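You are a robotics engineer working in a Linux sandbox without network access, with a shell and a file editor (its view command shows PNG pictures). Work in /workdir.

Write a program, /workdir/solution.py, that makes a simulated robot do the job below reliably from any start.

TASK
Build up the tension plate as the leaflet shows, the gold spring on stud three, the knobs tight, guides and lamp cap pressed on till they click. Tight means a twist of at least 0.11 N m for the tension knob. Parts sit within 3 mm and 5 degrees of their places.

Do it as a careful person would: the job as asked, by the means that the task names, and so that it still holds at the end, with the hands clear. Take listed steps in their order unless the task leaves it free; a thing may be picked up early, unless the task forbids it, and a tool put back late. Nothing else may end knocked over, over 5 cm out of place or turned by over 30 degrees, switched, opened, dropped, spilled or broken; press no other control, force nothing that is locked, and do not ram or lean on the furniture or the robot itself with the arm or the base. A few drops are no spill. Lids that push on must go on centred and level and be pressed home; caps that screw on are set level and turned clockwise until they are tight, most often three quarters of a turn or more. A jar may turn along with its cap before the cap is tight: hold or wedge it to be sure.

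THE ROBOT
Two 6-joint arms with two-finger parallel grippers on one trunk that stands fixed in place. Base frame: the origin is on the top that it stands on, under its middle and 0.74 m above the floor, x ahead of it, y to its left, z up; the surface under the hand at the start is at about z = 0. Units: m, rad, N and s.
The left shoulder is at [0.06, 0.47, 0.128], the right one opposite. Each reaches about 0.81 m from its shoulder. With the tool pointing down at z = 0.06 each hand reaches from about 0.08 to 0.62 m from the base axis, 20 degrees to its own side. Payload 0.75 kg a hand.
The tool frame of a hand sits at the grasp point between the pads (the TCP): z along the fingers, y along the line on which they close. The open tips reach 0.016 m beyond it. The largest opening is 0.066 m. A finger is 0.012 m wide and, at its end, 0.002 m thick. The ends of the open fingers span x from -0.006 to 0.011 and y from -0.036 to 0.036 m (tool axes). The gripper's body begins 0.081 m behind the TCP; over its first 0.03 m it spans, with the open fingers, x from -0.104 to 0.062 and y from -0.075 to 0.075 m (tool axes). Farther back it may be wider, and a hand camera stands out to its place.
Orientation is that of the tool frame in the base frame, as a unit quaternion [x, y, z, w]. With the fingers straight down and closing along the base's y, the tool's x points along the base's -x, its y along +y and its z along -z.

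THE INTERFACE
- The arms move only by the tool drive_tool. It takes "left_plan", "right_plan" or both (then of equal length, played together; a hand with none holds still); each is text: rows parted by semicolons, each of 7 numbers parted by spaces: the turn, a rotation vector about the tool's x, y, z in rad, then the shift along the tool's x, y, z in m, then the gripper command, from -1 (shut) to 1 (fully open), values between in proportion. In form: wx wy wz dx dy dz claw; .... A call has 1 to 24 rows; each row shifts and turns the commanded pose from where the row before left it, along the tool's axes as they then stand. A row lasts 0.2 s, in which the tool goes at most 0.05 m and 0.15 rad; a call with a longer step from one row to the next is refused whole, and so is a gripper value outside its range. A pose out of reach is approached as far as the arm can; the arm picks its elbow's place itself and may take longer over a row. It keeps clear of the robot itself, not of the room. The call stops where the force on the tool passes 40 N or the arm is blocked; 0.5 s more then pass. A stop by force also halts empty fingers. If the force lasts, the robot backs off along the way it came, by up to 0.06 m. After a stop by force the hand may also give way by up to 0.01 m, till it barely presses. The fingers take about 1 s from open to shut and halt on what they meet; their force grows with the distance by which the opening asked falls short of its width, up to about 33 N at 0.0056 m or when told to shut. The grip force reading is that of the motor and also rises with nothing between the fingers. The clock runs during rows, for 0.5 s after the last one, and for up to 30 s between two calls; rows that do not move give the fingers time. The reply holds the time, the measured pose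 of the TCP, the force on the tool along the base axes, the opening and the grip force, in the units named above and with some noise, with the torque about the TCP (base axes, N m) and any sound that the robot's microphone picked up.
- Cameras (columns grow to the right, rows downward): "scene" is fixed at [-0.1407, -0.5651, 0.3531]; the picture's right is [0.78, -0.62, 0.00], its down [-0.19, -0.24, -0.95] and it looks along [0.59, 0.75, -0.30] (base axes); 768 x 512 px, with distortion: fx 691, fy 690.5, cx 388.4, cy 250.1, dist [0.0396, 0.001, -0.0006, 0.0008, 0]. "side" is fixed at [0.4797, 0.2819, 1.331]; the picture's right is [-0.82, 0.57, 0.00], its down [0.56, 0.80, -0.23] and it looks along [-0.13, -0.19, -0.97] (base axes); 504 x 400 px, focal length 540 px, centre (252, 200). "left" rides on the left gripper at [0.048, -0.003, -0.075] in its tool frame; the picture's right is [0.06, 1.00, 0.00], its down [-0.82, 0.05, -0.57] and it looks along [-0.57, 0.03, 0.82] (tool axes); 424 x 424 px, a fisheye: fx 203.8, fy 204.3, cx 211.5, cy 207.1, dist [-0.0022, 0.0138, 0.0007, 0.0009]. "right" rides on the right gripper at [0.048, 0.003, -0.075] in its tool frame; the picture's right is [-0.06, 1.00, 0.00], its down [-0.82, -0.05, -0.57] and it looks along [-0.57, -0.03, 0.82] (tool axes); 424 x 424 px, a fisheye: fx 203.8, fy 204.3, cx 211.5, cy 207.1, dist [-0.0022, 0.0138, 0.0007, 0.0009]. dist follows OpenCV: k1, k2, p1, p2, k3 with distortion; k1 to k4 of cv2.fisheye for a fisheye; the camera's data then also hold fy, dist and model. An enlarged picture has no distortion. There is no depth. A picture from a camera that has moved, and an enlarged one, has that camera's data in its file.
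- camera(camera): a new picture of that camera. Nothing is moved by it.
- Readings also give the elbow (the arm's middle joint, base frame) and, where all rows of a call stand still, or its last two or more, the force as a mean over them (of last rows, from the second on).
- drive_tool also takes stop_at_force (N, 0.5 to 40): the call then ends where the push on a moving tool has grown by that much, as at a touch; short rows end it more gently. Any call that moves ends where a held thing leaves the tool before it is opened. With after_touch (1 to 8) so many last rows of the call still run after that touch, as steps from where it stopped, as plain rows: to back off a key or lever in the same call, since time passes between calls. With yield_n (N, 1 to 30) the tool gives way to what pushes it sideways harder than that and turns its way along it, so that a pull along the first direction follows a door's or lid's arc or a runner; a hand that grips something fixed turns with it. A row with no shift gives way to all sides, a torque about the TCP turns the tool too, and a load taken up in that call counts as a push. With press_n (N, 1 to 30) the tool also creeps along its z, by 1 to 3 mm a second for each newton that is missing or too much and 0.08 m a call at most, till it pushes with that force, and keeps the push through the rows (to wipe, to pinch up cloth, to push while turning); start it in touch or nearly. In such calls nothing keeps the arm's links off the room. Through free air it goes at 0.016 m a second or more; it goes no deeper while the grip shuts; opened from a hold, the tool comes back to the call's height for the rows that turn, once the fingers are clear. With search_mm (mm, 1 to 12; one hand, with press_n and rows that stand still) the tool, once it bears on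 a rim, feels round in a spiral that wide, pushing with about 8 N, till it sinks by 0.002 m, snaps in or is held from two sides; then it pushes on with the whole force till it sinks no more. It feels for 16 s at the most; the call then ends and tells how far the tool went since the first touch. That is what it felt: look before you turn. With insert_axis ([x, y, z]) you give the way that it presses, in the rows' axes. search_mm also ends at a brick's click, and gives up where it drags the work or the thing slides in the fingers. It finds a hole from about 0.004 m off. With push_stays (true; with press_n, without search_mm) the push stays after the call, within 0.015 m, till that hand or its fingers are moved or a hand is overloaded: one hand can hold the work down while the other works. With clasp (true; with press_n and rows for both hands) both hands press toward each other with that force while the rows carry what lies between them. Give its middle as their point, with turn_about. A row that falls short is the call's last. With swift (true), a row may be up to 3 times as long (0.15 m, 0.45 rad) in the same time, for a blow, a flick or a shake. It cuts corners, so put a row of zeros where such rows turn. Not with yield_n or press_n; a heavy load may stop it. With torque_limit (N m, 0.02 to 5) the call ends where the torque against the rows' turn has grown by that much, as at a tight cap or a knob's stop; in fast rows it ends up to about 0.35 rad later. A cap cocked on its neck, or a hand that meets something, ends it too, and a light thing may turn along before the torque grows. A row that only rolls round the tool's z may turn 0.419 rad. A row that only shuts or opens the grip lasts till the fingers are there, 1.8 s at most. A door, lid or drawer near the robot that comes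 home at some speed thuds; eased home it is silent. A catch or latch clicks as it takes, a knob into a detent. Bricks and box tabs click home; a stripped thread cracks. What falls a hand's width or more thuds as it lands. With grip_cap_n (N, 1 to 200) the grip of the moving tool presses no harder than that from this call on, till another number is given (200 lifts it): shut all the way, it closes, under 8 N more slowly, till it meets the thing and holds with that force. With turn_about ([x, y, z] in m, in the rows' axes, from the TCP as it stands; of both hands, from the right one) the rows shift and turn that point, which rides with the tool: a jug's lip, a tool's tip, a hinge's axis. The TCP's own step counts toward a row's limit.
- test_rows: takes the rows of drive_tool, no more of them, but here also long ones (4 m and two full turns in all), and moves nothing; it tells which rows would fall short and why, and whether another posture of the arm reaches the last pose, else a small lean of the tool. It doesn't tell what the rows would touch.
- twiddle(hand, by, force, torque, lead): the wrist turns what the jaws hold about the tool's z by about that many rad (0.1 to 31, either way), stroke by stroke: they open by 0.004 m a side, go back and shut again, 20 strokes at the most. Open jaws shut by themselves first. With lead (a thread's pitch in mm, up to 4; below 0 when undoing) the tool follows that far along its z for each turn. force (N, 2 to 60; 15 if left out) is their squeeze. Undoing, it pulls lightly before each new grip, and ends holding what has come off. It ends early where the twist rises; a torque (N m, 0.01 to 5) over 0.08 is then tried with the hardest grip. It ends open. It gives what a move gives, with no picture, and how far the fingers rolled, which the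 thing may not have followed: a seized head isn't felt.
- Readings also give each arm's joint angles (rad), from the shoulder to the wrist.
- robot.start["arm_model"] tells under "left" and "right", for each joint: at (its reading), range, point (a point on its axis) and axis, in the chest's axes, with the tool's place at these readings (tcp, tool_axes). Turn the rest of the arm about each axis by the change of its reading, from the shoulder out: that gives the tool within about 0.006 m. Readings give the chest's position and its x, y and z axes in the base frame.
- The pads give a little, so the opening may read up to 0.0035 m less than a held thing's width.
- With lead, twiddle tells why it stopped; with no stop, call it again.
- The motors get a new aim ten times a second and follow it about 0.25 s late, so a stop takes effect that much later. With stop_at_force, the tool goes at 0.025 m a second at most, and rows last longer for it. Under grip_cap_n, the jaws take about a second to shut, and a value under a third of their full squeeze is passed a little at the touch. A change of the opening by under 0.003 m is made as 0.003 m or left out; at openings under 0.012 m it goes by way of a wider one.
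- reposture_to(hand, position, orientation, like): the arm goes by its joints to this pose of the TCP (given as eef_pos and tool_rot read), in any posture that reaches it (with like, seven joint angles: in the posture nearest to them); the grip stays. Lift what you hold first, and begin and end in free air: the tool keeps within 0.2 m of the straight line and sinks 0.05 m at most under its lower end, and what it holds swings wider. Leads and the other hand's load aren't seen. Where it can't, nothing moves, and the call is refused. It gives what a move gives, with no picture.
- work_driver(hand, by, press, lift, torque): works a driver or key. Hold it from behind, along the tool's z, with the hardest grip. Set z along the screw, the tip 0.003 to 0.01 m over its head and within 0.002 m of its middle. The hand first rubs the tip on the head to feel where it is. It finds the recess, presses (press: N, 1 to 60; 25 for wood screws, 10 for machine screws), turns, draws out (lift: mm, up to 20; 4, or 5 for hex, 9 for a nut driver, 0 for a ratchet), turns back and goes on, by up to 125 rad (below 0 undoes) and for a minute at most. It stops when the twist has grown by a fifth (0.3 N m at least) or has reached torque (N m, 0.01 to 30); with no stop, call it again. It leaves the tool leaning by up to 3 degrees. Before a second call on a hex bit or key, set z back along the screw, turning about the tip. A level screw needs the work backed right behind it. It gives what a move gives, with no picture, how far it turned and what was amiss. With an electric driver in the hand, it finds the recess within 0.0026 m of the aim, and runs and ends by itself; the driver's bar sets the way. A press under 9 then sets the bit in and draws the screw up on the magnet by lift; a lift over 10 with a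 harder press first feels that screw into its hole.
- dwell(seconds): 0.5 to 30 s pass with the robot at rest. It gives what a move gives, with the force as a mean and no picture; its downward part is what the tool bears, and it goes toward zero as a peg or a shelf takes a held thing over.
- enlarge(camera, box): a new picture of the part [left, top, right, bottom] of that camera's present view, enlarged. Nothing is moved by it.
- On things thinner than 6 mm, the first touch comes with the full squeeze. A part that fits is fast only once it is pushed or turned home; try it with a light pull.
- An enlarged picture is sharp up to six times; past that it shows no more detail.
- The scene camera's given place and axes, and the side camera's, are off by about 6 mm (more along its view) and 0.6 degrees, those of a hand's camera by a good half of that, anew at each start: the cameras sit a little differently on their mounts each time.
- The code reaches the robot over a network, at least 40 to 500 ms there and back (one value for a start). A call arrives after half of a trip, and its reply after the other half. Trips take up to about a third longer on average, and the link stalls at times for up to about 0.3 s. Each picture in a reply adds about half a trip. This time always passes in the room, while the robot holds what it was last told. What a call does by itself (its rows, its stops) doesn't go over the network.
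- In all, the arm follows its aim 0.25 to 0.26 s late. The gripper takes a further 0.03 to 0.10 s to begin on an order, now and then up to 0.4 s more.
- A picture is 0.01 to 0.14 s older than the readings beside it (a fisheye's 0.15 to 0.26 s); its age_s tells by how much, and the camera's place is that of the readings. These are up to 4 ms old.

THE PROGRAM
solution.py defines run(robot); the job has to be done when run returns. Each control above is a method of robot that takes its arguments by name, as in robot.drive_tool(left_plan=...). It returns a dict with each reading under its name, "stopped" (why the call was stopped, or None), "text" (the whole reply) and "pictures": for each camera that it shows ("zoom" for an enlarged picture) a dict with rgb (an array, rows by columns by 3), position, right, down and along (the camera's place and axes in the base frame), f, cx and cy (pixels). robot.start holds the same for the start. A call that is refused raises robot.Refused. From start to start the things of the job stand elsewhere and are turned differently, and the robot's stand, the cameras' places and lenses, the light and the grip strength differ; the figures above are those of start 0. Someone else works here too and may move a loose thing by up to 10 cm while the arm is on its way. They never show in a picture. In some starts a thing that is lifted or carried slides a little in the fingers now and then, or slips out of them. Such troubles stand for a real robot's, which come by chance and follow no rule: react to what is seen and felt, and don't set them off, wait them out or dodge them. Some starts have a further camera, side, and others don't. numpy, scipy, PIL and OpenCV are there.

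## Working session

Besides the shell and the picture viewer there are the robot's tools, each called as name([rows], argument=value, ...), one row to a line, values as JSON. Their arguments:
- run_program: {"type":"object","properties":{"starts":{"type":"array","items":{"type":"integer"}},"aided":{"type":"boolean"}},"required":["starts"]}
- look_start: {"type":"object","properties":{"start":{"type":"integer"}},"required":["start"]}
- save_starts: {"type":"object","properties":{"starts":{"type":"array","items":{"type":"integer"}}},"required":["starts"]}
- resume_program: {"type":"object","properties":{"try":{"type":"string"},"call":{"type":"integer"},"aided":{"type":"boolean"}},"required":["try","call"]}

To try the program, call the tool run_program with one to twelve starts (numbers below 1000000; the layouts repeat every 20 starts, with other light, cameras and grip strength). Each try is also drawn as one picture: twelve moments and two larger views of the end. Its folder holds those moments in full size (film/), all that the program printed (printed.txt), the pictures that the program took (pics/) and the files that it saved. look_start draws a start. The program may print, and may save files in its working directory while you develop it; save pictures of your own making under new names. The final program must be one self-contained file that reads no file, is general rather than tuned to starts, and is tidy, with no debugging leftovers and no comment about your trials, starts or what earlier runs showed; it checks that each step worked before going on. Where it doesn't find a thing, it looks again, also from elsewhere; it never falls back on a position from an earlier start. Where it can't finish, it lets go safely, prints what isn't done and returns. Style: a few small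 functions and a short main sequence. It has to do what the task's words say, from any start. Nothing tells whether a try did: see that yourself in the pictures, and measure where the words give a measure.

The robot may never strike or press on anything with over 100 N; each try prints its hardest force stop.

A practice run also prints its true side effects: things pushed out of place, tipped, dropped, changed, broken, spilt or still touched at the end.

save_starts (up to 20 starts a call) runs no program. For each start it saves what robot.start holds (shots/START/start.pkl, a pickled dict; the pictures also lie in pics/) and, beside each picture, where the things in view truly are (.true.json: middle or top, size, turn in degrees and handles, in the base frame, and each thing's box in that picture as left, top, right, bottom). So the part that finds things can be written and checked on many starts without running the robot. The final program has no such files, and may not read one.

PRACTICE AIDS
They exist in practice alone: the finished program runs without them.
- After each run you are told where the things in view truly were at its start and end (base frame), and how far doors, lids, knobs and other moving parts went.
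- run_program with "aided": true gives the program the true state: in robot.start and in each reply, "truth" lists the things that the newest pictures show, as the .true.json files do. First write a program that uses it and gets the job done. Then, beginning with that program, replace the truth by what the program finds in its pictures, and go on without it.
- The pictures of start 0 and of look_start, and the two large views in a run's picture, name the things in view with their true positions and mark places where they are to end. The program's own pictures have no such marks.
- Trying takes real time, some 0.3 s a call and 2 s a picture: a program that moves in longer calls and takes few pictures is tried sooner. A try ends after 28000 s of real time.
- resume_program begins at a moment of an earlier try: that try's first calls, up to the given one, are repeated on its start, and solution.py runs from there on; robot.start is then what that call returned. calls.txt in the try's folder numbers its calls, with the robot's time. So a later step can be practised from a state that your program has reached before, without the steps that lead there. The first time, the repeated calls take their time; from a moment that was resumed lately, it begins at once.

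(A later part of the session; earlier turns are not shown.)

run_program(starts=[302,304,306,307,313,314,317,301,305,300,310,309])

```text
start 302: the program ran to its end; ended at 2730 s after 1333 calls; force stops 0; side effects: none; picture: runs/034_start302/film.png
truly, at the start (base frame, m): tension plate middle [0.326, 0.01, 0.039], turned -87.0 degrees; felt washer middle [0.248, 0.303, 0.027], turned 3.0 degrees; tension disc middle [0.318, 0.307, 0.029], turned 3.0 degrees; spring seat middle [0.388, 0.311, 0.029], turned 3.0 degrees; spring middle [0.354, -0.286, 0.03], turned 3.0 degrees; felt washer middle [0.252, 0.241, 0.027], turned 3.0 degrees; tension disc middle [0.322, 0.245, 0.029], turned 3.0 degrees; spring seat middle [0.392, 0.25, 0.029], turned 3.0 degrees; spring middle [0.346, -0.162, 0.03], turned 3.0 degrees; felt washer middle [0.256, 0.179, 0.027], turned 3.0 degrees; tension disc middle [0.325, 0.184, 0.029], turned 3.0 degrees; spring seat middle [0.395, 0.188, 0.029], turned 3.0 degrees; spring middle [0.35, -0.224, 0.03], turned 3.0 degrees; tension knob middle [0.416, -0.158, 0.031], turned 3.0 degrees; thread guide middle [0.175, -0.248, 0.006], turned 177.0 degrees; tension knob middle [0.42, -0.22, 0.031], turned 3.0 degrees
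truly, at the end (base frame, m): tension plate middle [0.324, 0.012, 0.039], turned -86.0 degrees; felt washer middle [0.345, -0.041, 0.032], turned -108.0 degrees; tension disc middle [0.346, -0.041, 0.038], turned -114.0 degrees; spring seat middle [0.346, -0.041, 0.046], turned -74.0 degrees; spring middle [0.34, 0.026, 0.053], turned -5.0 degrees; felt washer middle [0.341, 0.026, 0.032], turned 7.0 degrees; tension disc middle [0.341, 0.026, 0.038], turned 6.0 degrees; spring seat middle [0.341, 0.026, 0.046], turned -5.0 degrees; spring middle [0.336, 0.092, 0.053], turned 5.0 degrees; felt washer middle [0.336, 0.091, 0.032], turned -111.0 degrees; tension disc middle [0.336, 0.091, 0.038], turned 83.0 degrees; spring seat middle [0.336, 0.092, 0.046], turned 5.0 degrees; spring middle [0.345, -0.041, 0.053], turned 161.0 degrees; tension knob middle [0.336, 0.091, 0.071], turned -174.0 degrees; thread guide middle [0.287, 0.022, 0.034], turned -113.0 degrees; tension knob middle [0.341, 0.025, 0.071], turned 21.0 degrees
done: felt washer on stud 1
done: felt washer on stud 2
done: felt washer on stud 3
done: tension disc on stud 1
done: tension disc on stud 2
done: tension disc on stud 3
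done: spring seat on stud 1
done: spring seat on stud 2
done: spring seat on stud 3
done: silver spring on stud 1
done: silver spring on stud 2
done: gold spring on stud 3
done: tension knob on stud 1
done: tension knob on stud 2
done: tension knob on stud 3
done: thread guide in hole 1
done: thread guide in hole 2
done: thread guide in hole 3
done: lamp cap

start 304: the program ran to its end; ended at 5461 s after 2410 calls; force stops 0; side effects: none; picture: runs/034_start304/film.png
truly, at the start (base frame, m): tension plate middle [0.355, 0.126, 0.039], turned -5.0 degrees; felt washer middle [0.279, 0.387, 0.027], turned -1.0 degrees; tension disc middle [0.349, 0.386, 0.029], turned -1.0 degrees; spring seat middle [0.419, 0.385, 0.029], turned -1.0 degrees; spring middle [0.34, -0.208, 0.03], turned -1.0 degrees; felt washer middle [0.278, 0.325, 0.027], turned -1.0 degrees; tension disc middle [0.348, 0.324, 0.029], turned -1.0 degrees; spring seat middle [0.418, 0.323, 0.029], turned -1.0 degrees; spring middle [0.342, -0.084, 0.03], turned -1.0 degrees; felt washer middle [0.277, 0.263, 0.027], turned -1.0 degrees; tension disc middle [0.347, 0.262, 0.029], turned -1.0 degrees; spring seat middle [0.417, 0.261, 0.029], turned -1.0 degrees; spring middle [0.341, -0.146, 0.03], turned -1.0 degrees; tension knob middle [0.412, -0.085, 0.031], turned -1.0 degrees; thread guide middle [0.499, -0.185, 0.012], turned 129.0 degrees; tension knob middle [0.411, -0.147, 0.031], turned -1.0 degrees
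truly, at the end (base frame, m): tension plate middle [0.354, 0.129, 0.039], turned -5.0 degrees; felt washer middle [0.409, 0.142, 0.032], turned 18.0 degrees; tension disc middle [0.409, 0.142, 0.038], turned 23.0 degrees; spring seat middle [0.409, 0.142, 0.046], turned -172.0 degrees; spring middle [0.344, 0.147, 0.053], turned 124.0 degrees; felt washer middle [0.344, 0.147, 0.032], turned -98.0 degrees; tension disc middle [0.344, 0.148, 0.038], turned 21.0 degrees; spring seat middle [0.344, 0.148, 0.046], turned 157.0 degrees; spring middle [0.279, 0.153, 0.053], turned -40.0 degrees; felt washer middle [0.278, 0.154, 0.032], turned -140.0 degrees; tension disc middle [0.278, 0.153, 0.038], turned 177.0 degrees; spring seat middle [0.278, 0.154, 0.046], turned 125.0 degrees; spring middle [0.409, 0.143, 0.053], turned 81.0 degrees; tension knob middle [0.278, 0.154, 0.071], turned 92.0 degrees; thread guide middle [0.273, 0.1, 0.034], turned 73.0 degrees; tension knob middle [0.344, 0.148, 0.071], turned -116.0 degrees
done: felt washer on stud 1
done: felt washer on stud 2
done: felt washer on stud 3
done: tension disc on stud 1
done: tension disc on stud 2
done: tension disc on stud 3
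done: spring seat on stud 1
done: spring seat on stud 2
done: spring seat on stud 3
done: silver spring on stud 1
done: silver spring on stud 2
done: gold spring on stud 3
tension knob on stud 1: the tension knob is no longer where it was
done: tension knob on stud 1
done: tension knob on stud 2
done: tension knob on stud 3
thread guide in hole 1: the thread guide is not held
thread guide in hole 1: the thread guide is not held
thread guide in hole 1: the thread guide is not held
done: thread guide in hole 1
thread guide in hole 2: the thread guide is not held
done: thread guide in hole 2
thread guide in hole 3: no thread guide was found
thread guide in hole 3: no thread guide was found
thread guide in hole 3: no thread guide was found
thread guide in hole 3: no thread guide was found
done: thread guide in hole 3
done: lamp cap

start 306: the program ran to its end; ended at 2917 s after 1391 calls; force stops 0; side effects: none; picture: runs/034_start306/film.png
truly, at the start (base frame, m): tension plate middle [0.374, 0.139, 0.039], turned 112.0 degrees; felt washer middle [0.281, 0.44, 0.027], turned 0.0 degrees; tension disc middle [0.351, 0.44, 0.029], turned 0.0 degrees; spring seat middle [0.421, 0.44, 0.029], turned 0.0 degrees; spring middle [0.353, -0.154, 0.03], turned 0.0 degrees; felt washer middle [0.281, 0.378, 0.027], turned 0.0 degrees; tension disc middle [0.351, 0.378, 0.029], turned 0.0 degrees; spring seat middle [0.421, 0.378, 0.029], turned 0.0 degrees; spring middle [0.352, -0.03, 0.03], turned 0.0 degrees; felt washer middle [0.282, 0.316, 0.027], turned 0.0 degrees; tension disc middle [0.352, 0.316, 0.029], turned 0.0 degrees; spring seat middle [0.422, 0.316, 0.029], turned 0.0 degrees; spring middle [0.352, -0.092, 0.03], turned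 0.0 degrees; tension knob middle [0.422, -0.03, 0.031], turned 0.0 degrees; thread guide middle [0.19, 0.189, 0.013], turned -164.0 degrees; tension knob middle [0.422, -0.092, 0.031], turned 0.0 degrees
truly, at the end (base frame, m): tension plate middle [0.369, 0.141, 0.039], turned 110.0 degrees; felt washer middle [0.334, 0.186, 0.032], turned 137.0 degrees; tension disc middle [0.333, 0.187, 0.038], turned 65.0 degrees; spring seat middle [0.334, 0.187, 0.046], turned 48.0 degrees; spring middle [0.356, 0.124, 0.053], turned 22.0 degrees; felt washer middle [0.356, 0.124, 0.032], turned -161.0 degrees; tension disc middle [0.356, 0.124, 0.038], turned 157.0 degrees; spring seat middle [0.356, 0.125, 0.046], turned -13.0 degrees; spring middle [0.379, 0.061, 0.053], turned -3.0 degrees; felt washer middle [0.378, 0.061, 0.032], turned -25.0 degrees; tension disc middle [0.378, 0.062, 0.038], turned -70.0 degrees; spring seat middle [0.378, 0.062, 0.046], turned -27.0 degrees; spring middle [0.334, 0.188, 0.053], turned 63.0 degrees; tension knob middle [0.378, 0.062, 0.071], turned 43.0 degrees; thread guide middle [0.429, 0.08, 0.034], turned 170.0 degrees; tension knob middle [0.356, 0.124, 0.071], turned -148.0 degrees
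done: felt washer on stud 1
done: felt washer on stud 2
done: felt washer on stud 3
done: tension disc on stud 1
done: tension disc on stud 2
done: tension disc on stud 3
done: spring seat on stud 1
done: spring seat on stud 2
done: spring seat on stud 3
done: silver spring on stud 1
done: silver spring on stud 2
done: gold spring on stud 3
done: tension knob on stud 1
done: tension knob on stud 2
done: tension knob on stud 3
done: thread guide in hole 1
done: thread guide in hole 2
done: thread guide in hole 3
done: lamp cap

start 307: the program ran to its end; ended at 3978 s after 1874 calls; force stops 8, the hardest at 47 N; side effects: none; picture: runs/034_start307/film.png
truly, at the start (base frame, m): tension plate middle [0.396, 0.079, 0.039], turned 179.0 degrees; felt washer middle [0.287, 0.416, 0.027], turned -2.0 degrees; tension disc middle [0.357, 0.413, 0.029], turned -2.0 degrees; spring seat middle [0.427, 0.411, 0.029], turned -2.0 degrees; spring middle [0.335, -0.18, 0.03], turned -2.0 degrees; felt washer middle [0.285, 0.354, 0.027], turned -2.0 degrees; tension disc middle [0.355, 0.351, 0.029], turned -2.0 degrees; spring seat middle [0.425, 0.349, 0.029], turned -2.0 degrees; spring middle [0.34, -0.056, 0.03], turned -2.0 degrees; felt washer middle [0.283, 0.292, 0.027], turned -2.0 degrees; tension disc middle [0.353, 0.289, 0.029], turned -2.0 degrees; spring seat middle [0.423, 0.287, 0.029], turned -2.0 degrees; spring middle [0.338, -0.118, 0.03], turned -2.0 degrees; tension knob middle [0.41, -0.059, 0.031], turned -2.0 degrees; thread guide middle [0.496, -0.143, 0.013], turned 131.0 degrees; tension knob middle [0.408, -0.121, 0.031], turned -2.0 degrees
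truly, at the end (base frame, m): tension plate middle [0.394, 0.081, 0.039], turned 178.0 degrees; felt washer middle [0.34, 0.065, 0.032], turned 108.0 degrees; tension disc middle [0.34, 0.064, 0.038], turned -153.0 degrees; spring seat middle [0.34, 0.065, 0.046], turned 110.0 degrees; spring middle [0.405, 0.062, 0.053], turned -70.0 degrees; felt washer middle [0.406, 0.063, 0.032], turned -91.0 degrees; tension disc middle [0.406, 0.063, 0.038], turned 176.0 degrees; spring seat middle [0.406, 0.063, 0.046], turned -109.0 degrees; spring middle [0.473, 0.061, 0.053], turned -57.0 degrees; felt washer middle [0.472, 0.06, 0.032], turned -103.0 degrees; tension disc middle [0.472, 0.06, 0.038], turned -170.0 degrees; spring seat middle [0.472, 0.06, 0.046], turned -111.0 degrees; spring middle [0.34, 0.064, 0.053], turned 125.0 degrees; tension knob middle [0.472, 0.061, 0.071], turned -67.0 degrees; thread guide middle [0.408, 0.117, 0.034], turned -107.0 degrees; tension knob middle [0.406, 0.063, 0.071], turned 9.0 degrees
done: felt washer on stud 1
done: felt washer on stud 2
done: felt washer on stud 3
done: tension disc on stud 1
done: tension disc on stud 2
done: tension disc on stud 3
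done: spring seat on stud 1
done: spring seat on stud 2
done: spring seat on stud 3
done: silver spring on stud 1
done: silver spring on stud 2
gold spring on stud 3: the gold spring is not in its place
done: gold spring on stud 3
done: tension knob on stud 1
done: tension knob on stud 2
done: tension knob on stud 3
done: thread guide in hole 1
thread guide in hole 2: the plate is no longer where it was
done: thread guide in hole 2
thread guide in hole 3: the fingers did not get round the thread guide
thread guide in hole 3: the thread guide does not sit home
thread guide in hole 3: the thread guide does not sit home
thread guide in hole 3: the thread guide does not sit home
thread guide in hole 3: the thread guide does not sit home
thread guide in hole 3: the thread guide does not sit home
thread guide in hole 3: the thread guide does not sit home
thread guide in hole 3: the thread guide does not sit home
NOT DONE: thread guide in hole 3
NOT DONE: lamp cap

start 313: the program ran to its end; ended at 2581 s after 1278 calls; force stops 0; side effects: none; picture: runs/034_start313/film.png
truly, at the start (base frame, m): tension plate middle [0.337, 0.054, 0.039], turned -91.0 degrees; felt washer middle [0.283, 0.352, 0.027], turned -1.0 degrees; tension disc middle [0.353, 0.351, 0.029], turned -1.0 degrees; spring seat middle [0.423, 0.349, 0.029], turned -1.0 degrees; spring middle [0.34, -0.243, 0.03], turned -1.0 degrees; felt washer middle [0.282, 0.29, 0.027], turned -1.0 degrees; tension disc middle [0.352, 0.289, 0.029], turned -1.0 degrees; spring seat middle [0.422, 0.287, 0.029], turned -1.0 degrees; spring middle [0.343, -0.119, 0.03], turned -1.0 degrees; felt washer middle [0.281, 0.228, 0.027], turned -1.0 degrees; tension disc middle [0.351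, 0.227, 0.029], turned -1.0 degrees; spring seat middle [0.421, 0.225, 0.029], turned -1.0 degrees; spring middle [0.342, -0.181, 0.03], turned -1.0 degrees; tension knob middle [0.413, -0.121, 0.031], turned -1.0 degrees; thread guide middle [0.484, -0.279, 0.013], turned 98.0 degrees; tension knob middle [0.412, -0.183, 0.031], turned -1.0 degrees
truly, at the end (base frame, m): tension plate middle [0.335, 0.056, 0.039], turned -91.0 degrees; felt washer middle [0.352, 0.001, 0.032], turned -37.0 degrees; tension disc middle [0.352, 0.001, 0.038], turned -16.0 degrees; spring seat middle [0.352, 0.001, 0.046], turned -32.0 degrees; spring middle [0.353, 0.068, 0.053], turned -88.0 degrees; felt washer middle [0.353, 0.068, 0.032], turned 58.0 degrees; tension disc middle [0.353, 0.068, 0.038], turned 43.0 degrees; spring seat middle [0.353, 0.068, 0.046], turned -2.0 degrees; spring middle [0.356, 0.133, 0.053], turned -1.0 degrees; felt washer middle [0.355, 0.133, 0.032], turned 136.0 degrees; tension disc middle [0.355, 0.133, 0.038], turned 135.0 degrees; spring seat middle [0.355, 0.134, 0.046], turned 135.0 degrees; spring middle [0.352, 0.001, 0.053], turned 13.0 degrees; tension knob middle [0.355, 0.133, 0.071], turned -50.0 degrees; thread guide middle [0.298, 0.003, 0.034], turned 0.0 degrees; tension knob middle [0.353, 0.067, 0.071], turned 130.0 degrees
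done: felt washer on stud 1
done: felt washer on stud 2
done: felt washer on stud 3
done: tension disc on stud 1
done: tension disc on stud 2
done: tension disc on stud 3
done: spring seat on stud 1
done: spring seat on stud 2
done: spring seat on stud 3
done: silver spring on stud 1
done: silver spring on stud 2
done: gold spring on stud 3
done: tension knob on stud 1
done: tension knob on stud 2
done: tension knob on stud 3
done: thread guide in hole 1
done: thread guide in hole 2
done: thread guide in hole 3
done: lamp cap

start 314: the program ran to its end; ended at 3116 s after 1595 calls; force stops 1, the hardest at 44 N; side effects: none; picture: runs/034_start314/film.png
truly, at the start (base frame, m): tension plate middle [0.345, 0.1, 0.039], turned -90.0 degrees; felt washer middle [0.285, 0.397, 0.027], turned 0.0 degrees; tension disc middle [0.355, 0.397, 0.029], turned 0.0 degrees; spring seat middle [0.425, 0.397, 0.029], turned 0.0 degrees; spring middle [0.355, -0.197, 0.03], turned 0.0 degrees; felt washer middle [0.285, 0.335, 0.027], turned 0.0 degrees; tension disc middle [0.355, 0.335, 0.029], turned 0.0 degrees; spring seat middle [0.425, 0.335, 0.029], turned 0.0 degrees; spring middle [0.355, -0.073, 0.03], turned 0.0 degrees; felt washer middle [0.285, 0.273, 0.027], turned 0.0 degrees; tension disc middle [0.355, 0.273, 0.029], turned 0.0 degrees; spring seat middle [0.425, 0.273, 0.029], turned 0.0 degrees; spring middle [0.355, -0.135, 0.03], turned 0.0 degrees; tension knob middle [0.425, -0.073, 0.031], turned 0.0 degrees; thread guide middle [0.499, 0.137, 0.012], turned -129.0 degrees; tension knob middle [0.425, -0.135, 0.031], turned 0.0 degrees
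truly, at the end (base frame, m): tension plate middle [0.341, 0.1, 0.039], turned -91.0 degrees; felt washer middle [0.358, 0.046, 0.032], turned -110.0 degrees; tension disc middle [0.357, 0.046, 0.038], turned -150.0 degrees; spring seat middle [0.357, 0.046, 0.046], turned -45.0 degrees; spring middle [0.36, 0.112, 0.053], turned -180.0 degrees; felt washer middle [0.359, 0.112, 0.032], turned -1.0 degrees; tension disc middle [0.359, 0.112, 0.038], turned 133.0 degrees; spring seat middle [0.359, 0.111, 0.046], turned -1.0 degrees; spring middle [0.36, 0.178, 0.053], turned -135.0 degrees; felt washer middle [0.36, 0.178, 0.032], turned 134.0 degrees; tension disc middle [0.36, 0.178, 0.038], turned -1.0 degrees; spring seat middle [0.36, 0.178, 0.046], turned 119.0 degrees; spring middle [0.357, 0.047, 0.053], turned 29.0 degrees; tension knob middle [0.36, 0.178, 0.071], turned 109.0 degrees; thread guide middle [0.306, 0.179, 0.034], turned -29.0 degrees; tension knob middle [0.359, 0.112, 0.071], turned -46.0 degrees
done: felt washer on stud 1
done: felt washer on stud 2
done: felt washer on stud 3
done: tension disc on stud 1
done: tension disc on stud 2
done: tension disc on stud 3
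done: spring seat on stud 1
done: spring seat on stud 2
done: spring seat on stud 3
done: silver spring on stud 1
done: silver spring on stud 2
done: gold spring on stud 3
done: tension knob on stud 1
done: tension knob on stud 2
done: tension knob on stud 3
done: thread guide in hole 1
thread guide in hole 2: the thread guide is not in its place
done: thread guide in hole 2
done: thread guide in hole 3
done: lamp cap

start 317: the program ran to its end; ended at 2701 s after 1382 calls; force stops 0; side effects: none; picture: runs/034_start317/film.png
truly, at the start (base frame, m): tension plate middle [0.336, 0.221, 0.039], turned -18.0 degrees; felt washer middle [0.287, 0.483, 0.027], turned -1.0 degrees; tension disc middle [0.357, 0.482, 0.029], turned -1.0 degrees; spring seat middle [0.427, 0.481, 0.029], turned -1.0 degrees; spring middle [0.35, -0.112, 0.03], turned -1.0 degrees; felt washer middle [0.286, 0.421, 0.027], turned -1.0 degrees; tension disc middle [0.356, 0.42, 0.029], turned -1.0 degrees; spring seat middle [0.426, 0.419, 0.029], turned -1.0 degrees; spring middle [0.351, 0.012, 0.03], turned -1.0 degrees; felt washer middle [0.285, 0.359, 0.027], turned -1.0 degrees; tension disc middle [0.355, 0.358, 0.029], turned -1.0 degrees; spring seat middle [0.425, 0.357, 0.029], turned -1.0 degrees; spring middle [0.351, -0.05, 0.03], turned -1.0 degrees; tension knob middle [0.421, 0.011, 0.031], turned -1.0 degrees; thread guide middle [0.491, 0.181, 0.013], turned -166.0 degrees; tension knob middle [0.421, -0.051, 0.031], turned -1.0 degrees
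truly, at the end (base frame, m): tension plate middle [0.333, 0.226, 0.039], turned -17.0 degrees; felt washer middle [0.391, 0.228, 0.032], turned -91.0 degrees; tension disc middle [0.39, 0.228, 0.038], turned -94.0 degrees; spring seat middle [0.39, 0.228, 0.046], turned 162.0 degrees; spring middle [0.327, 0.248, 0.053], turned -107.0 degrees; felt washer middle [0.327, 0.247, 0.032], turned 55.0 degrees; tension disc middle [0.327, 0.247, 0.038], turned 71.0 degrees; spring seat middle [0.327, 0.247, 0.046], turned 101.0 degrees; spring middle [0.264, 0.267, 0.053], turned 97.0 degrees; felt washer middle [0.263, 0.266, 0.032], turned -167.0 degrees; tension disc middle [0.263, 0.266, 0.038], turned 162.0 degrees; spring seat middle [0.264, 0.266, 0.046], turned 178.0 degrees; spring middle [0.39, 0.229, 0.053], turned -63.0 degrees; tension knob middle [0.264, 0.266, 0.071], turned -93.0 degrees; thread guide middle [0.248, 0.214, 0.034], turned 73.0 degrees; tension knob middle [0.327, 0.247, 0.071], turned -23.0 degrees
done: felt washer on stud 1
done: felt washer on stud 2
done: felt washer on stud 3
done: tension disc on stud 1
done: tension disc on stud 2
done: tension disc on stud 3
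done: spring seat on stud 1
done: spring seat on stud 2
done: spring seat on stud 3
done: silver spring on stud 1
done: silver spring on stud 2
done: gold spring on stud 3
done: tension knob on stud 1
done: tension knob on stud 2
done: tension knob on stud 3
done: thread guide in hole 1
done: thread guide in hole 2
done: thread guide in hole 3
done: lamp cap

start 301: the program ran to its end; ended at 3880 s after 1997 calls; force stops 4, the hardest at 50 N; side effects: none; picture: runs/034_start301/film.png
truly, at the start (base frame, m): tension plate middle [0.383, 0.142, 0.039], turned -176.0 degrees; felt washer middle [0.29, 0.385, 0.027], turned -1.0 degrees; tension disc middle [0.36, 0.383, 0.029], turned -1.0 degrees; spring seat middle [0.43, 0.382, 0.029], turned -1.0 degrees; spring middle [0.351, -0.211, 0.03], turned -1.0 degrees; felt washer middle [0.289, 0.323, 0.027], turned -1.0 degrees; tension disc middle [0.359, 0.321, 0.029], turned -1.0 degrees; spring seat middle [0.429, 0.32, 0.029], turned -1.0 degrees; spring middle [0.353, -0.087, 0.03], turned -1.0 degrees; felt washer middle [0.288, 0.261, 0.027], turned -1.0 degrees; tension disc middle [0.358, 0.259, 0.029], turned -1.0 degrees; spring seat middle [0.428, 0.258, 0.029], turned -1.0 degrees; spring middle [0.352, -0.149, 0.03], turned -1.0 degrees; tension knob middle [0.423, -0.088, 0.031], turned -1.0 degrees; thread guide middle [0.209, 0.021, 0.012], turned 125.0 degrees; tension knob middle [0.422, -0.15, 0.031], turned -1.0 degrees
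truly, at the end (base frame, m): tension plate middle [0.38, 0.146, 0.039], turned -177.0 degrees; felt washer middle [0.327, 0.125, 0.032], turned 160.0 degrees; tension disc middle [0.327, 0.125, 0.038], turned 155.0 degrees; spring seat middle [0.327, 0.125, 0.046], turned 140.0 degrees; spring middle [0.459, 0.133, 0.053], turned 47.0 degrees; felt washer middle [0.393, 0.129, 0.032], turned -90.0 degrees; tension disc middle [0.392, 0.129, 0.038], turned -84.0 degrees; spring seat middle [0.392, 0.129, 0.046], turned -87.0 degrees; spring middle [0.393, 0.128, 0.053], turned 71.0 degrees; felt washer middle [0.459, 0.133, 0.032], turned 43.0 degrees; tension disc middle [0.459, 0.133, 0.038], turned -87.0 degrees; spring seat middle [0.459, 0.133, 0.046], turned 32.0 degrees; spring middle [0.326, 0.125, 0.053], turned -139.0 degrees; tension knob middle [0.459, 0.133, 0.071], turned -91.0 degrees; thread guide middle [0.456, 0.186, 0.034], turned -86.0 degrees; tension knob middle [0.393, 0.129, 0.071], turned -88.0 degrees
done: felt washer on stud 1
done: felt washer on stud 2
done: felt washer on stud 3
done: tension disc on stud 1
done: tension disc on stud 2
done: tension disc on stud 3
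done: spring seat on stud 1
done: spring seat on stud 2
done: spring seat on stud 3
silver spring on stud 1: the silver spring is not in its place
silver spring on stud 1: the silver spring is not in its place
silver spring on stud 1: the silver spring is no longer where it was
done: silver spring on stud 1
silver spring on stud 2: the right arm was stopped in row 4 (right hand): the force on the tool passed its limit at 46 N (the readings are from after the stop) (hand on the other arm); the commanded pose is now the measured one
silver spring on stud 2: the right arm was stopped in row 4 (right hand): the force on the tool passed its limit at 48 N (the readings are from after the stop) (hand on the other arm); the commanded pose is now the measured one
silver spring on stud 2: the right arm was stopped in row 4 (right hand): the force on the tool passed its limit at 50 N (the readings are from after the stop) (hand on the other arm); the commanded pose is now the measured one
silver spring on stud 2: the right arm was stopped in row 4 (right hand): the force on the tool passed its limit at 48 N (the readings are from after the stop) (hand on the other arm); the commanded pose is now the measured one
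silver spring on stud 2: the silver spring could not be passed to the other hand
done: silver spring on stud 2
done: gold spring on stud 3
done: tension knob on stud 1
done: tension knob on stud 2
done: tension knob on stud 3
done: thread guide in hole 1
thread guide in hole 2: the thread guide would not go on
done: thread guide in hole 2
done: thread guide in hole 3
done: lamp cap

start 305: the program ran to its end; ended at 3115 s after 1523 calls; force stops 1, the hardest at 44 N; side effects: none; picture: runs/034_start305/film.png
truly, at the start (base frame, m): tension plate middle [0.39, 0.201, 0.039], turned 78.0 degrees; felt washer middle [0.277, 0.49, 0.027], turned 1.0 degrees; tension disc middle [0.347, 0.491, 0.029], turned 1.0 degrees; spring seat middle [0.417, 0.492, 0.029], turned 1.0 degrees; spring middle [0.355, -0.103, 0.03], turned 1.0 degrees; felt washer middle [0.278, 0.428, 0.027], turned 1.0 degrees; tension disc middle [0.348, 0.429, 0.029], turned 1.0 degrees; spring seat middle [0.418, 0.43, 0.029], turned 1.0 degrees; spring middle [0.353, 0.021, 0.03], turned 1.0 degrees; felt washer middle [0.278, 0.366, 0.027], turned 1.0 degrees; tension disc middle [0.348, 0.367, 0.029], turned 1.0 degrees; spring seat middle [0.418, 0.368, 0.029], turned 1.0 degrees; spring middle [0.354, -0.041, 0.03], turned 1.0 degrees; tension knob middle [0.423, 0.022, 0.031], turned 1.0 degrees; thread guide middle [0.167, 0.172, 0.006], turned -40.0 degrees; tension knob middle [0.424, -0.04, 0.031], turned 1.0 degrees
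truly, at the end (base frame, m): tension plate middle [0.387, 0.203, 0.039], turned 78.0 degrees; felt washer middle [0.381, 0.259, 0.032], turned 20.0 degrees; tension disc middle [0.381, 0.26, 0.038], turned 2.0 degrees; spring seat middle [0.381, 0.26, 0.046], turned 2.0 degrees; spring middle [0.366, 0.196, 0.053], turned -11.0 degrees; felt washer middle [0.367, 0.195, 0.032], turned 151.0 degrees; tension disc middle [0.367, 0.195, 0.038], turned 123.0 degrees; spring seat middle [0.367, 0.195, 0.046], turned 153.0 degrees; spring middle [0.354, 0.131, 0.053], turned -163.0 degrees; felt washer middle [0.353, 0.131, 0.032], turned 168.0 degrees; tension disc middle [0.354, 0.131, 0.038], turned -72.0 degrees; spring seat middle [0.353, 0.131, 0.046], turned -71.0 degrees; spring middle [0.38, 0.26, 0.053], turned 56.0 degrees; tension knob middle [0.353, 0.131, 0.071], turned 0.0 degrees; thread guide middle [0.434, 0.248, 0.034], turned 4.0 degrees; tension knob middle [0.367, 0.195, 0.071], turned 160.0 degrees
done: felt washer on stud 1
done: felt washer on stud 2
done: felt washer on stud 3
done: tension disc on stud 1
done: tension disc on stud 2
done: tension disc on stud 3
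done: spring seat on stud 1
done: spring seat on stud 2
done: spring seat on stud 3
done: silver spring on stud 1
done: silver spring on stud 2
done: gold spring on stud 3
done: tension knob on stud 1
done: tension knob on stud 2
done: tension knob on stud 3
done: thread guide in hole 1
thread guide in hole 2: the fingers did not get round the thread guide
thread guide in hole 2: the fingers did not get round the thread guide
done: thread guide in hole 2
done: thread guide in hole 3
done: lamp cap

start 300: the program ran to its end; ended at 3224 s after 1413 calls; force stops 0; side effects: none; picture: runs/034_start300/film.png
truly, at the start (base frame, m): tension plate middle [0.388, 0.13, 0.039], turned -6.0 degrees; felt washer middle [0.273, 0.394, 0.027], turned 0.0 degrees; tension disc middle [0.343, 0.395, 0.029], turned 0.0 degrees; spring seat middle [0.413, 0.395, 0.029], turned 0.0 degrees; spring middle [0.346, -0.199, 0.03], turned 0.0 degrees; felt washer middle [0.273, 0.332, 0.027], turned 0.0 degrees; tension disc middle [0.343, 0.333, 0.029], turned 0.0 degrees; spring seat middle [0.413, 0.333, 0.029], turned 0.0 degrees; spring middle [0.346, -0.075, 0.03], turned 0.0 degrees; felt washer middle [0.274, 0.27, 0.027], turned 0.0 degrees; tension disc middle [0.344, 0.271, 0.029], turned 0.0 degrees; spring seat middle [0.414, 0.271, 0.029], turned 0.0 degrees; spring middle [0.346, -0.137, 0.03], turned 0.0 degrees; tension knob middle [0.416, -0.075, 0.031], turned 0.0 degrees; thread guide middle [0.199, -0.057, 0.013], turned -2.0 degrees; tension knob middle [0.416, -0.137, 0.031], turned 0.0 degrees
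truly, at the end (base frame, m): tension plate middle [0.389, 0.131, 0.039], turned -6.0 degrees; felt washer middle [0.445, 0.143, 0.032], turned 8.0 degrees; tension disc middle [0.444, 0.143, 0.038], turned 28.0 degrees; spring seat middle [0.444, 0.143, 0.046], turned 10.0 degrees; spring middle [0.379, 0.15, 0.053], turned -28.0 degrees; felt washer middle [0.378, 0.151, 0.032], turned 130.0 degrees; tension disc middle [0.378, 0.151, 0.038], turned 85.0 degrees; spring seat middle [0.379, 0.151, 0.046], turned 37.0 degrees; spring middle [0.313, 0.158, 0.053], turned 116.0 degrees; felt washer middle [0.313, 0.157, 0.032], turned -140.0 degrees; tension disc middle [0.312, 0.157, 0.038], turned -141.0 degrees; spring seat middle [0.313, 0.157, 0.046], turned -141.0 degrees; spring middle [0.443, 0.143, 0.053], turned -63.0 degrees; tension knob middle [0.313, 0.157, 0.071], turned 174.0 degrees; thread guide middle [0.373, 0.097, 0.034], turned 85.0 degrees; tension knob middle [0.378, 0.15, 0.071], turned 153.0 degrees
done: felt washer on stud 1
done: felt washer on stud 2
done: felt washer on stud 3
done: tension disc on stud 1
done: tension disc on stud 2
done: tension disc on stud 3
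done: spring seat on stud 1
done: spring seat on stud 2
done: spring seat on stud 3
done: silver spring on stud 1
silver spring on stud 2: a part slipped out of the right hand
done: silver spring on stud 2
done: gold spring on stud 3
done: tension knob on stud 1
done: tension knob on stud 2
done: tension knob on stud 3
done: thread guide in hole 1
done: thread guide in hole 2
done: thread guide in hole 3
done: lamp cap

start 310: the program ran to its end; ended at 3265 s after 1383 calls; force stops 0; side effects: none; picture: runs/034_start310/film.png
truly, at the start (base frame, m): tension plate middle [0.296, 0.009, 0.039], turned 168.0 degrees; felt washer middle [0.257, 0.293, 0.027], turned 1.0 degrees; tension disc middle [0.327, 0.294, 0.029], turned 1.0 degrees; spring seat middle [0.397, 0.295, 0.029], turned 1.0 degrees; spring middle [0.339, -0.3, 0.03], turned 1.0 degrees; felt washer middle [0.259, 0.231, 0.027], turned 1.0 degrees; tension disc middle [0.329, 0.232, 0.029], turned 1.0 degrees; spring seat middle [0.399, 0.233, 0.029], turned 1.0 degrees; spring middle [0.337, -0.176, 0.03], turned 1.0 degrees; felt washer middle [0.26, 0.169, 0.027], turned 1.0 degrees; tension disc middle [0.33, 0.17, 0.029], turned 1.0 degrees; spring seat middle [0.4, 0.171, 0.029], turned 1.0 degrees; spring middle [0.338, -0.238, 0.03], turned 1.0 degrees; tension knob middle [0.407, -0.175, 0.031], turned 1.0 degrees; thread guide middle [0.354, -0.124, 0.013], turned -17.0 degrees; tension knob middle [0.408, -0.237, 0.031], turned 1.0 degrees
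truly, at the end (base frame, m): tension plate middle [0.294, 0.002, 0.039], turned 167.0 degrees; felt washer middle [0.238, -0.004, 0.032], turned 135.0 degrees; tension disc middle [0.238, -0.004, 0.038], turned 160.0 degrees; spring seat middle [0.237, -0.004, 0.046], turned 47.0 degrees; spring middle [0.302, -0.019, 0.053], turned -41.0 degrees; felt washer middle [0.302, -0.019, 0.032], turned -102.0 degrees; tension disc middle [0.302, -0.019, 0.038], turned -162.0 degrees; spring seat middle [0.301, -0.018, 0.046], turned -86.0 degrees; spring middle [0.366, -0.034, 0.053], turned 51.0 degrees; felt washer middle [0.366, -0.033, 0.032], turned -86.0 degrees; tension disc middle [0.366, -0.033, 0.038], turned -131.0 degrees; spring seat middle [0.366, -0.033, 0.046], turned -87.0 degrees; spring middle [0.238, -0.005, 0.053], turned 123.0 degrees; tension knob middle [0.366, -0.033, 0.071], turned 4.0 degrees; thread guide middle [0.378, 0.02, 0.034], turned -87.0 degrees; tension knob middle [0.302, -0.019, 0.071], turned 75.0 degrees
done: felt washer on stud 1
done: felt washer on stud 2
done: felt washer on stud 3
done: tension disc on stud 1
done: tension disc on stud 2
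tension disc on stud 3: a part slipped out of the left hand
done: tension disc on stud 3
done: spring seat on stud 1
done: spring seat on stud 2
done: spring seat on stud 3
done: silver spring on stud 1
done: silver spring on stud 2
done: gold spring on stud 3
done: tension knob on stud 1
done: tension knob on stud 2
done: tension knob on stud 3
done: thread guide in hole 1
done: thread guide in hole 2
done: thread guide in hole 3
done: lamp cap

start 309: the program ran to its end; ended at 2836 s after 1382 calls; force stops 0; side effects: none; picture: runs/034_start309/film.png
truly, at the start (base frame, m): tension plate middle [0.305, 0.107, 0.039], turned -21.0 degrees; felt washer middle [0.27, 0.414, 0.027], turned 0.0 degrees; tension disc middle [0.34, 0.414, 0.029], turned 0.0 degrees; spring seat middle [0.41, 0.415, 0.029], turned 0.0 degrees; spring middle [0.345, -0.18, 0.03], turned 0.0 degrees; felt washer middle [0.271, 0.352, 0.027], turned 0.0 degrees; tension disc middle [0.341, 0.352, 0.029], turned 0.0 degrees; spring seat middle [0.411, 0.353, 0.029], turned 0.0 degrees; spring middle [0.344, -0.056, 0.03], turned 0.0 degrees; felt washer middle [0.271, 0.29, 0.027], turned 0.0 degrees; tension disc middle [0.341, 0.29, 0.029], turned 0.0 degrees; spring seat middle [0.411, 0.291, 0.029], turned 0.0 degrees; spring middle [0.345, -0.118, 0.03], turned 0.0 degrees; tension knob middle [0.414, -0.055, 0.031], turned 0.0 degrees; thread guide middle [0.493, -0.191, 0.012], turned 151.0 degrees; tension knob middle [0.415, -0.117, 0.031], turned 0.0 degrees
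truly, at the end (base frame, m): tension plate middle [0.304, 0.11, 0.039], turned -20.0 degrees; felt washer middle [0.361, 0.108, 0.032], turned -139.0 degrees; tension disc middle [0.361, 0.109, 0.038], turned -169.0 degrees; spring seat middle [0.361, 0.109, 0.046], turned -5.0 degrees; spring middle [0.299, 0.131, 0.053], turned 97.0 degrees; felt washer middle [0.299, 0.131, 0.032], turned -111.0 degrees; tension disc middle [0.298, 0.132, 0.038], turned -153.0 degrees; spring seat middle [0.298, 0.131, 0.046], turned -142.0 degrees; spring middle [0.236, 0.155, 0.053], turned 100.0 degrees; felt washer middle [0.237, 0.154, 0.032], turned -159.0 degrees; tension disc middle [0.237, 0.154, 0.038], turned -170.0 degrees; spring seat middle [0.237, 0.154, 0.046], turned -170.0 degrees; spring middle [0.361, 0.108, 0.053], turned 25.0 degrees; tension knob middle [0.237, 0.154, 0.071], turned -67.0 degrees; thread guide middle [0.342, 0.058, 0.034], turned 72.0 degrees; tension knob middle [0.299, 0.131, 0.071], turned 38.0 degrees
done: felt washer on stud 1
done: felt washer on stud 2
done: felt washer on stud 3
done: tension disc on stud 1
done: tension disc on stud 2
done: tension disc on stud 3
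done: spring seat on stud 1
done: spring seat on stud 2
done: spring seat on stud 3
done: silver spring on stud 1
done: silver spring on stud 2
done: gold spring on stud 3
done: tension knob on stud 1
done: tension knob on stud 2
done: tension knob on stud 3
done: thread guide in hole 1
done: thread guide in hole 2
done: thread guide in hole 3
done: lamp cap
```

```bash
cd /workdir; cp -r dev tmp/dev_bak8; cp solution.py tmp/solution_034.py; python3 tmp/chk.py '034_*'; awk '/next thread guide in hole 3/{f=1} f' runs/034_start307/dbg.txt | cut -c1-210 | grep -v 'plate \[' | grep -v 'tone\|fits' | head -64
```

```text
034_start300 tw0.21 z-4.81 tw0.22 z-4.82 tw0.19 z-5.48 g:z-0.49,F18,CLICK g:z0.6,F23,CLICK g:z-0.12,F28,CLICK c:z2.37,F13,CLICK | other sounds [(540, 'thud')] 
034_start301 tw0.2 z-5.54 tw0.22 z-4.82 tw0.17 z-4.99 g:z-0.91,F18,CLICK g:z-0.54,F18,CLICK g:z2.34,F28,CLICK c:z2.06,F23,CLICK | other sounds [(812, 'thud')] 
034_start302 tw0.22 z-4.78 tw0.2 z-5.7 tw0.22 z-5.67 g:z-0.45,F23,CLICK g:z-0.47,F23,CLICK g:z-0.27,F28,CLICK c:z0.76,F18,CLICK | other sounds [] 
034_start304 tw0.17 z-6.18 tw0.22 z-5.95 tw0.21 z-6.2 g:z-0.08,F23,CLICK g:z-1.82,F32,CLICK g:z-0.72,F28,CLICK c:z0.09,F18,CLICK | other sounds [(1182, 'thud'), (1304, 'thud'), (1428, 'thud'), (1595, 'thud')] 
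034_start305 tw0.18 z-5.09 tw0.34 z-5.26 tw0.22 z-5.52 g:z-0.93,F28,CLICK g:z0.08,F13,CLICK g:z-0.62,F23,CLICK c:z0.73,F18,CLICK | other sounds [] 
034_start306 tw0.21 z-5.64 tw0.19 z-5.08 tw0.21 z-4.98 g:z-0.58,F28,CLICK g:z-0.88,F23,CLICK g:z-0.91,F23,CLICK c:z0.74,F13,CLICK | other sounds [] 
034_start307 tw0.26 z-5.09 tw0.19 z-4.89 tw0.24 z-5.27 g:z1.32,F28,CLICK g:z1.23,F18,CLICK g:z1.75,F36,noclick | other sounds [] 
034_start309 tw0.19 z-4.97 tw0.24 z-4.92 tw0.25 z-5.49 g:z-1.76,F23,CLICK g:z-1.86,F32,CLICK g:z-1.77,F28,CLICK c:z0.13,F18,CLICK | other sounds [] 
034_start310 tw0.18 z-5.81 tw0.19 z-4.81 tw0.22 z-4.86 g:z-1.04,F32,CLICK g:z-0.59,F28,CLICK g:z-0.91,F28,CLICK c:z0.67,F18,CLICK | other sounds [(343, 'thud')] 
034_start313 tw0.2 z-5.77 tw0.19 z-5.7 tw0.21 z-5.42 g:z-1.38,F28,CLICK g:z-0.52,F23,CLICK g:z-0.79,F18,CLICK c:z1.38,F23,CLICK | other sounds [] 
034_start314 tw0.19 z-5.32 tw0.2 z-5.64 tw0.28 z-5.26 g:z0.,F23,CLICK g:z-1.14,F23,CLICK g:z-0.69,F23,CLICK c:z1.39,F23,CLICK | other sounds [] 
034_start317 tw0.2 z-4.97 tw0.22 z-4.68 tw0.23 z-5.22 g:z-0.46,F23,CLICK g:z-0.25,F32,CLICK g:z0.11,F28,CLICK c:z1.88,F23,CLICK | other sounds [] 
[1412 3035] DONE; next thread guide in hole 3 real 4204 cpu 103
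[1446 3100] parts 2 cap:248,219 spring:143,129
[1453 3114] measured thread guide spot [142.81 129.14  28.  ] middle [141.9  131.62  22.75] axis [-0. -0. -1.] 0.75
[1453 3114]  route 6.4 right -160 left 0 least 2.2
[1458 3136]   grasp right lean 20 stretch 0.547 moved [-1.62 -2.5   0.26] 0.96
[1464 3144]    at [-1.02  0.2   0.27] False
[1465 3146] TROUBLE thread guide in hole 3 the fingers did not get round the thread guide 
[1478 3182]   inspect thread guide left [ 1.99  2.49  6.05 -0.35  0.2  -0.  ] 0.08
[1512 3247] parts 2 spring:143,131 cap:249,219
[1546 3314] parts 2 cap:249,219 spring:139,133
[1553 3328] measured thread guide spot [139.41 132.94  28.  ] middle [141.64 131.56  22.22] axis [-0. -0. -1.] 0.76
[1553 3328]  route 10.0 right 160 left 0 least 2.0
[1558 3348]   grasp right lean 20 stretch 0.577 moved [-0.37 -2.06 -0.89] 0.77
[1564 3356]    at [ 0.09 -1.4  -2.06] False
[1567 3361]    load thread guide [0.19 0.13 9.73] change [-0.52  0.13 -0.55 -0.42  0.54  0.  ] 0.49 0.0115
[1570 3368]    load thread guide [-0.07  0.1   9.59] change [-0.19 -0.03 -0.22 -0.03  0.9  -0.  ] 0.59 0.0115
[1575 3380]    offered [-0.3   0.06 -0.05  0.51 -2.07 -0.  ] 0.75
[1577 3384]   grasp left lean 61 stretch 0.357 moved [ 0.59 -0.08  0.58] 0.66
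[1582 3391]    at [-0.28  0.01  0.45] False
[1588 3406]    load thread guide [ 4.19 -0.29 30.58] change [-1.41 -0.29 -0.84  0.15 -0.09  0.  ] 0.53 0.0115
[1588 3406]   insert left cost 2.1 stretch 0.477 lean 0
[1595 3421]    load thread guide [ 4.07 -0.23 30.61] change [ 0.13  0.06 -0.03 -0.02 -0.16  0.  ] 0.43 0.0115
[1600 3429]    felt [-4.04  1.1  -8.02] []
[1607 3439]    gate [ 0.81 -0.9  -0.36] tilt [ 0.71 -0.6 ]
[1611 3444]    down [ 0.76 -0.06 -8.21] of 9.2 [-0.4, -0.8, 7.2] []
[1612 3446]    press 8 [348.02 115.83  20.76] [-1.1   1.2   8.7   0.03 -0.06 -0.04] []
[1613 3448]    press 13 [348.15 115.96  20.86] [ 0.1   1.1  11.3  -0.07 -0.17  0.01] []
[1614 3450]    press 18 [348.21 115.94  20.88] [-0.3   0.5  16.9  -0.2  -0.04  0.  ] []
[1615 3452]    press 23 [348.21 116.04  20.88] [ 0.8  -1.8  22.7  -0.12 -0.1  -0.04] []
[1616 3454]    press 28 [348.22 116.14  20.78] [-0.4   2.1  29.4  -0.06 -0.03 -0.02] []
[1617 3456]    press 32 [348.31 116.04  20.58] [-1.   -1.7  26.7  -0.16 -0.09  0.03] []
[1618 3458]    press 36 [348.35 116.35  16.66] [ 1.1   0.4  27.6  -0.17 -0.08  0.02] []
[1629 3478]   inspect thread guide left [-0.84  0.92  2.17  0.13  0.34  0.  ] 0.91
[1636 3492]    top left lean 1 [ 0.38 -0.38 10.52] [0.1  1.5  0.5  0.04 0.08 0.03]
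[1637 3494]    press 8 [347.12 115.59  57.2 ] [ 0.3  -0.3   8.    0.04  0.03  0.06] []
[1638 3496]    press 13 [347.12 115.69  57.2 ] [-0.3  -0.3   9.6  -0.03 -0.05  0.05] []
[1639 3498]    press 18 [347.2  115.83  57.19] [-1.1   0.5  19.5   0.15 -0.02  0.  ] []
[1640 3500]    press 23 [347.19 115.92  57.19] [ 1.7  -0.7  20.9   0.04 -0.04  0.  ] []
[1641 3502]    press 28 [347.33 115.88  57.32] [-0.2  -1.9  27.9   0.07 -0.05  0.02] []
[1642 3504]    press 32 [347.13 115.98  57.42] [-1.    1.4  31.6   0.19  0.01  0.03] []
[1643 3505]    press 36 [347.13 115.98  57.42] [ 1.6  -0.9  34.4   0.04 -0.08 -0.04] []
[1652 3518]   inspect thread guide left [-0.63  0.75  1.42 -0.03  0.29  0.  ] 0.89
[1652 3518] TROUBLE thread guide in hole 3 the thread guide does not sit home 
[1665 3552]   inspect thread guide left [-0.72  0.84  1.72  0.21  0.4   0.  ] 0.86
[1672 3566]    top left lean 0 [ 0.26 -0.04 10.51] [ 0.   -0.1   0.5   0.03 -0.01 -0.01]
[1673 3568]    press 8 [347.25 115.71  57.  ] [-0.6   0.    4.8   0.   -0.03  0.02] []
[1674 3570]    press 13 [347.27 115.78  57.01] [ 0.8   0.   14.5   0.05 -0.01 -0.04] []
[1675 3572]    press 18 [347.27 115.78  57.11] [ 0.2  -0.8  16.9   0.09 -0.03  0.02] []
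[1676 3574]    press 23 [347.37 115.88  57.11] [-0.9   1.8  21.4   0.06 -0.05  0.03] []
[1677 3575]    press 28 [347.37 116.02  57.11] [ 0.5  -2.   27.4   0.07 -0.05  0.06] []
[1678 3577]    press 32 [347.39 116.09  57.12] [ 0.5   1.5  35.2   0.18  0.    0.03] []
[1679 3579]    press 36 [347.49 115.99  57.12] [ 1.7  -1.2  32.8   0.08 -0.02  0.01] []
[1688 3591]   inspect thread guide left [-0.57  0.76  1.69  0.09  0.31  0.  ] 0.89
[1688 3591] TROUBLE thread guide in hole 3 the thread guide does not sit home 
[1701 3625]   inspect thread guide left [-0.76  0.76  2.17  0.12  0.37  0.  ] 0.88
[1708 3640]    top left lean 0 [-0.54  0.23 10.26] [-0.4  -0.2   0.1  -0.02 -0.01  0.  ]
[1709 3642]    press 8 [346.49 116.23  57.01] [ 0.7  -0.3   4.8  -0.04 -0.1   0.01] []
[1710 3644]    press 13 [346.49 116.23  57.11] [-1.4   1.2  14.3   0.03 -0.07  0.01] []
[1711 3646]    press 18 [346.59 116.33  57.11] [ 0.1  -0.1  16.2   0.01 -0.08  0.  ] []
[1712 3647]    press 23 [346.6  116.39  57.12] [-0.2  -0.3  22.8   0.03 -0.1   0.01] []
[1713 3649]    press 28 [346.6  116.5   57.12] [-0.6   0.5  28.    0.06 -0.08  0.  ] []
[1714 3651]    press 32 [346.62 116.51  57.13] [ 0.2  -0.3  35.1   0.16 -0.02  0.01] []
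[1715 3653]    press 36 [346.62 116.51  57.13] [-0.3   0.   35.8   0.17 -0.04  0.02] []
[1716 3655]    press 40 [346.76 116.59  57.14] [-0.5   0.6  37.8   0.12 -0.08 -0.01] []
```

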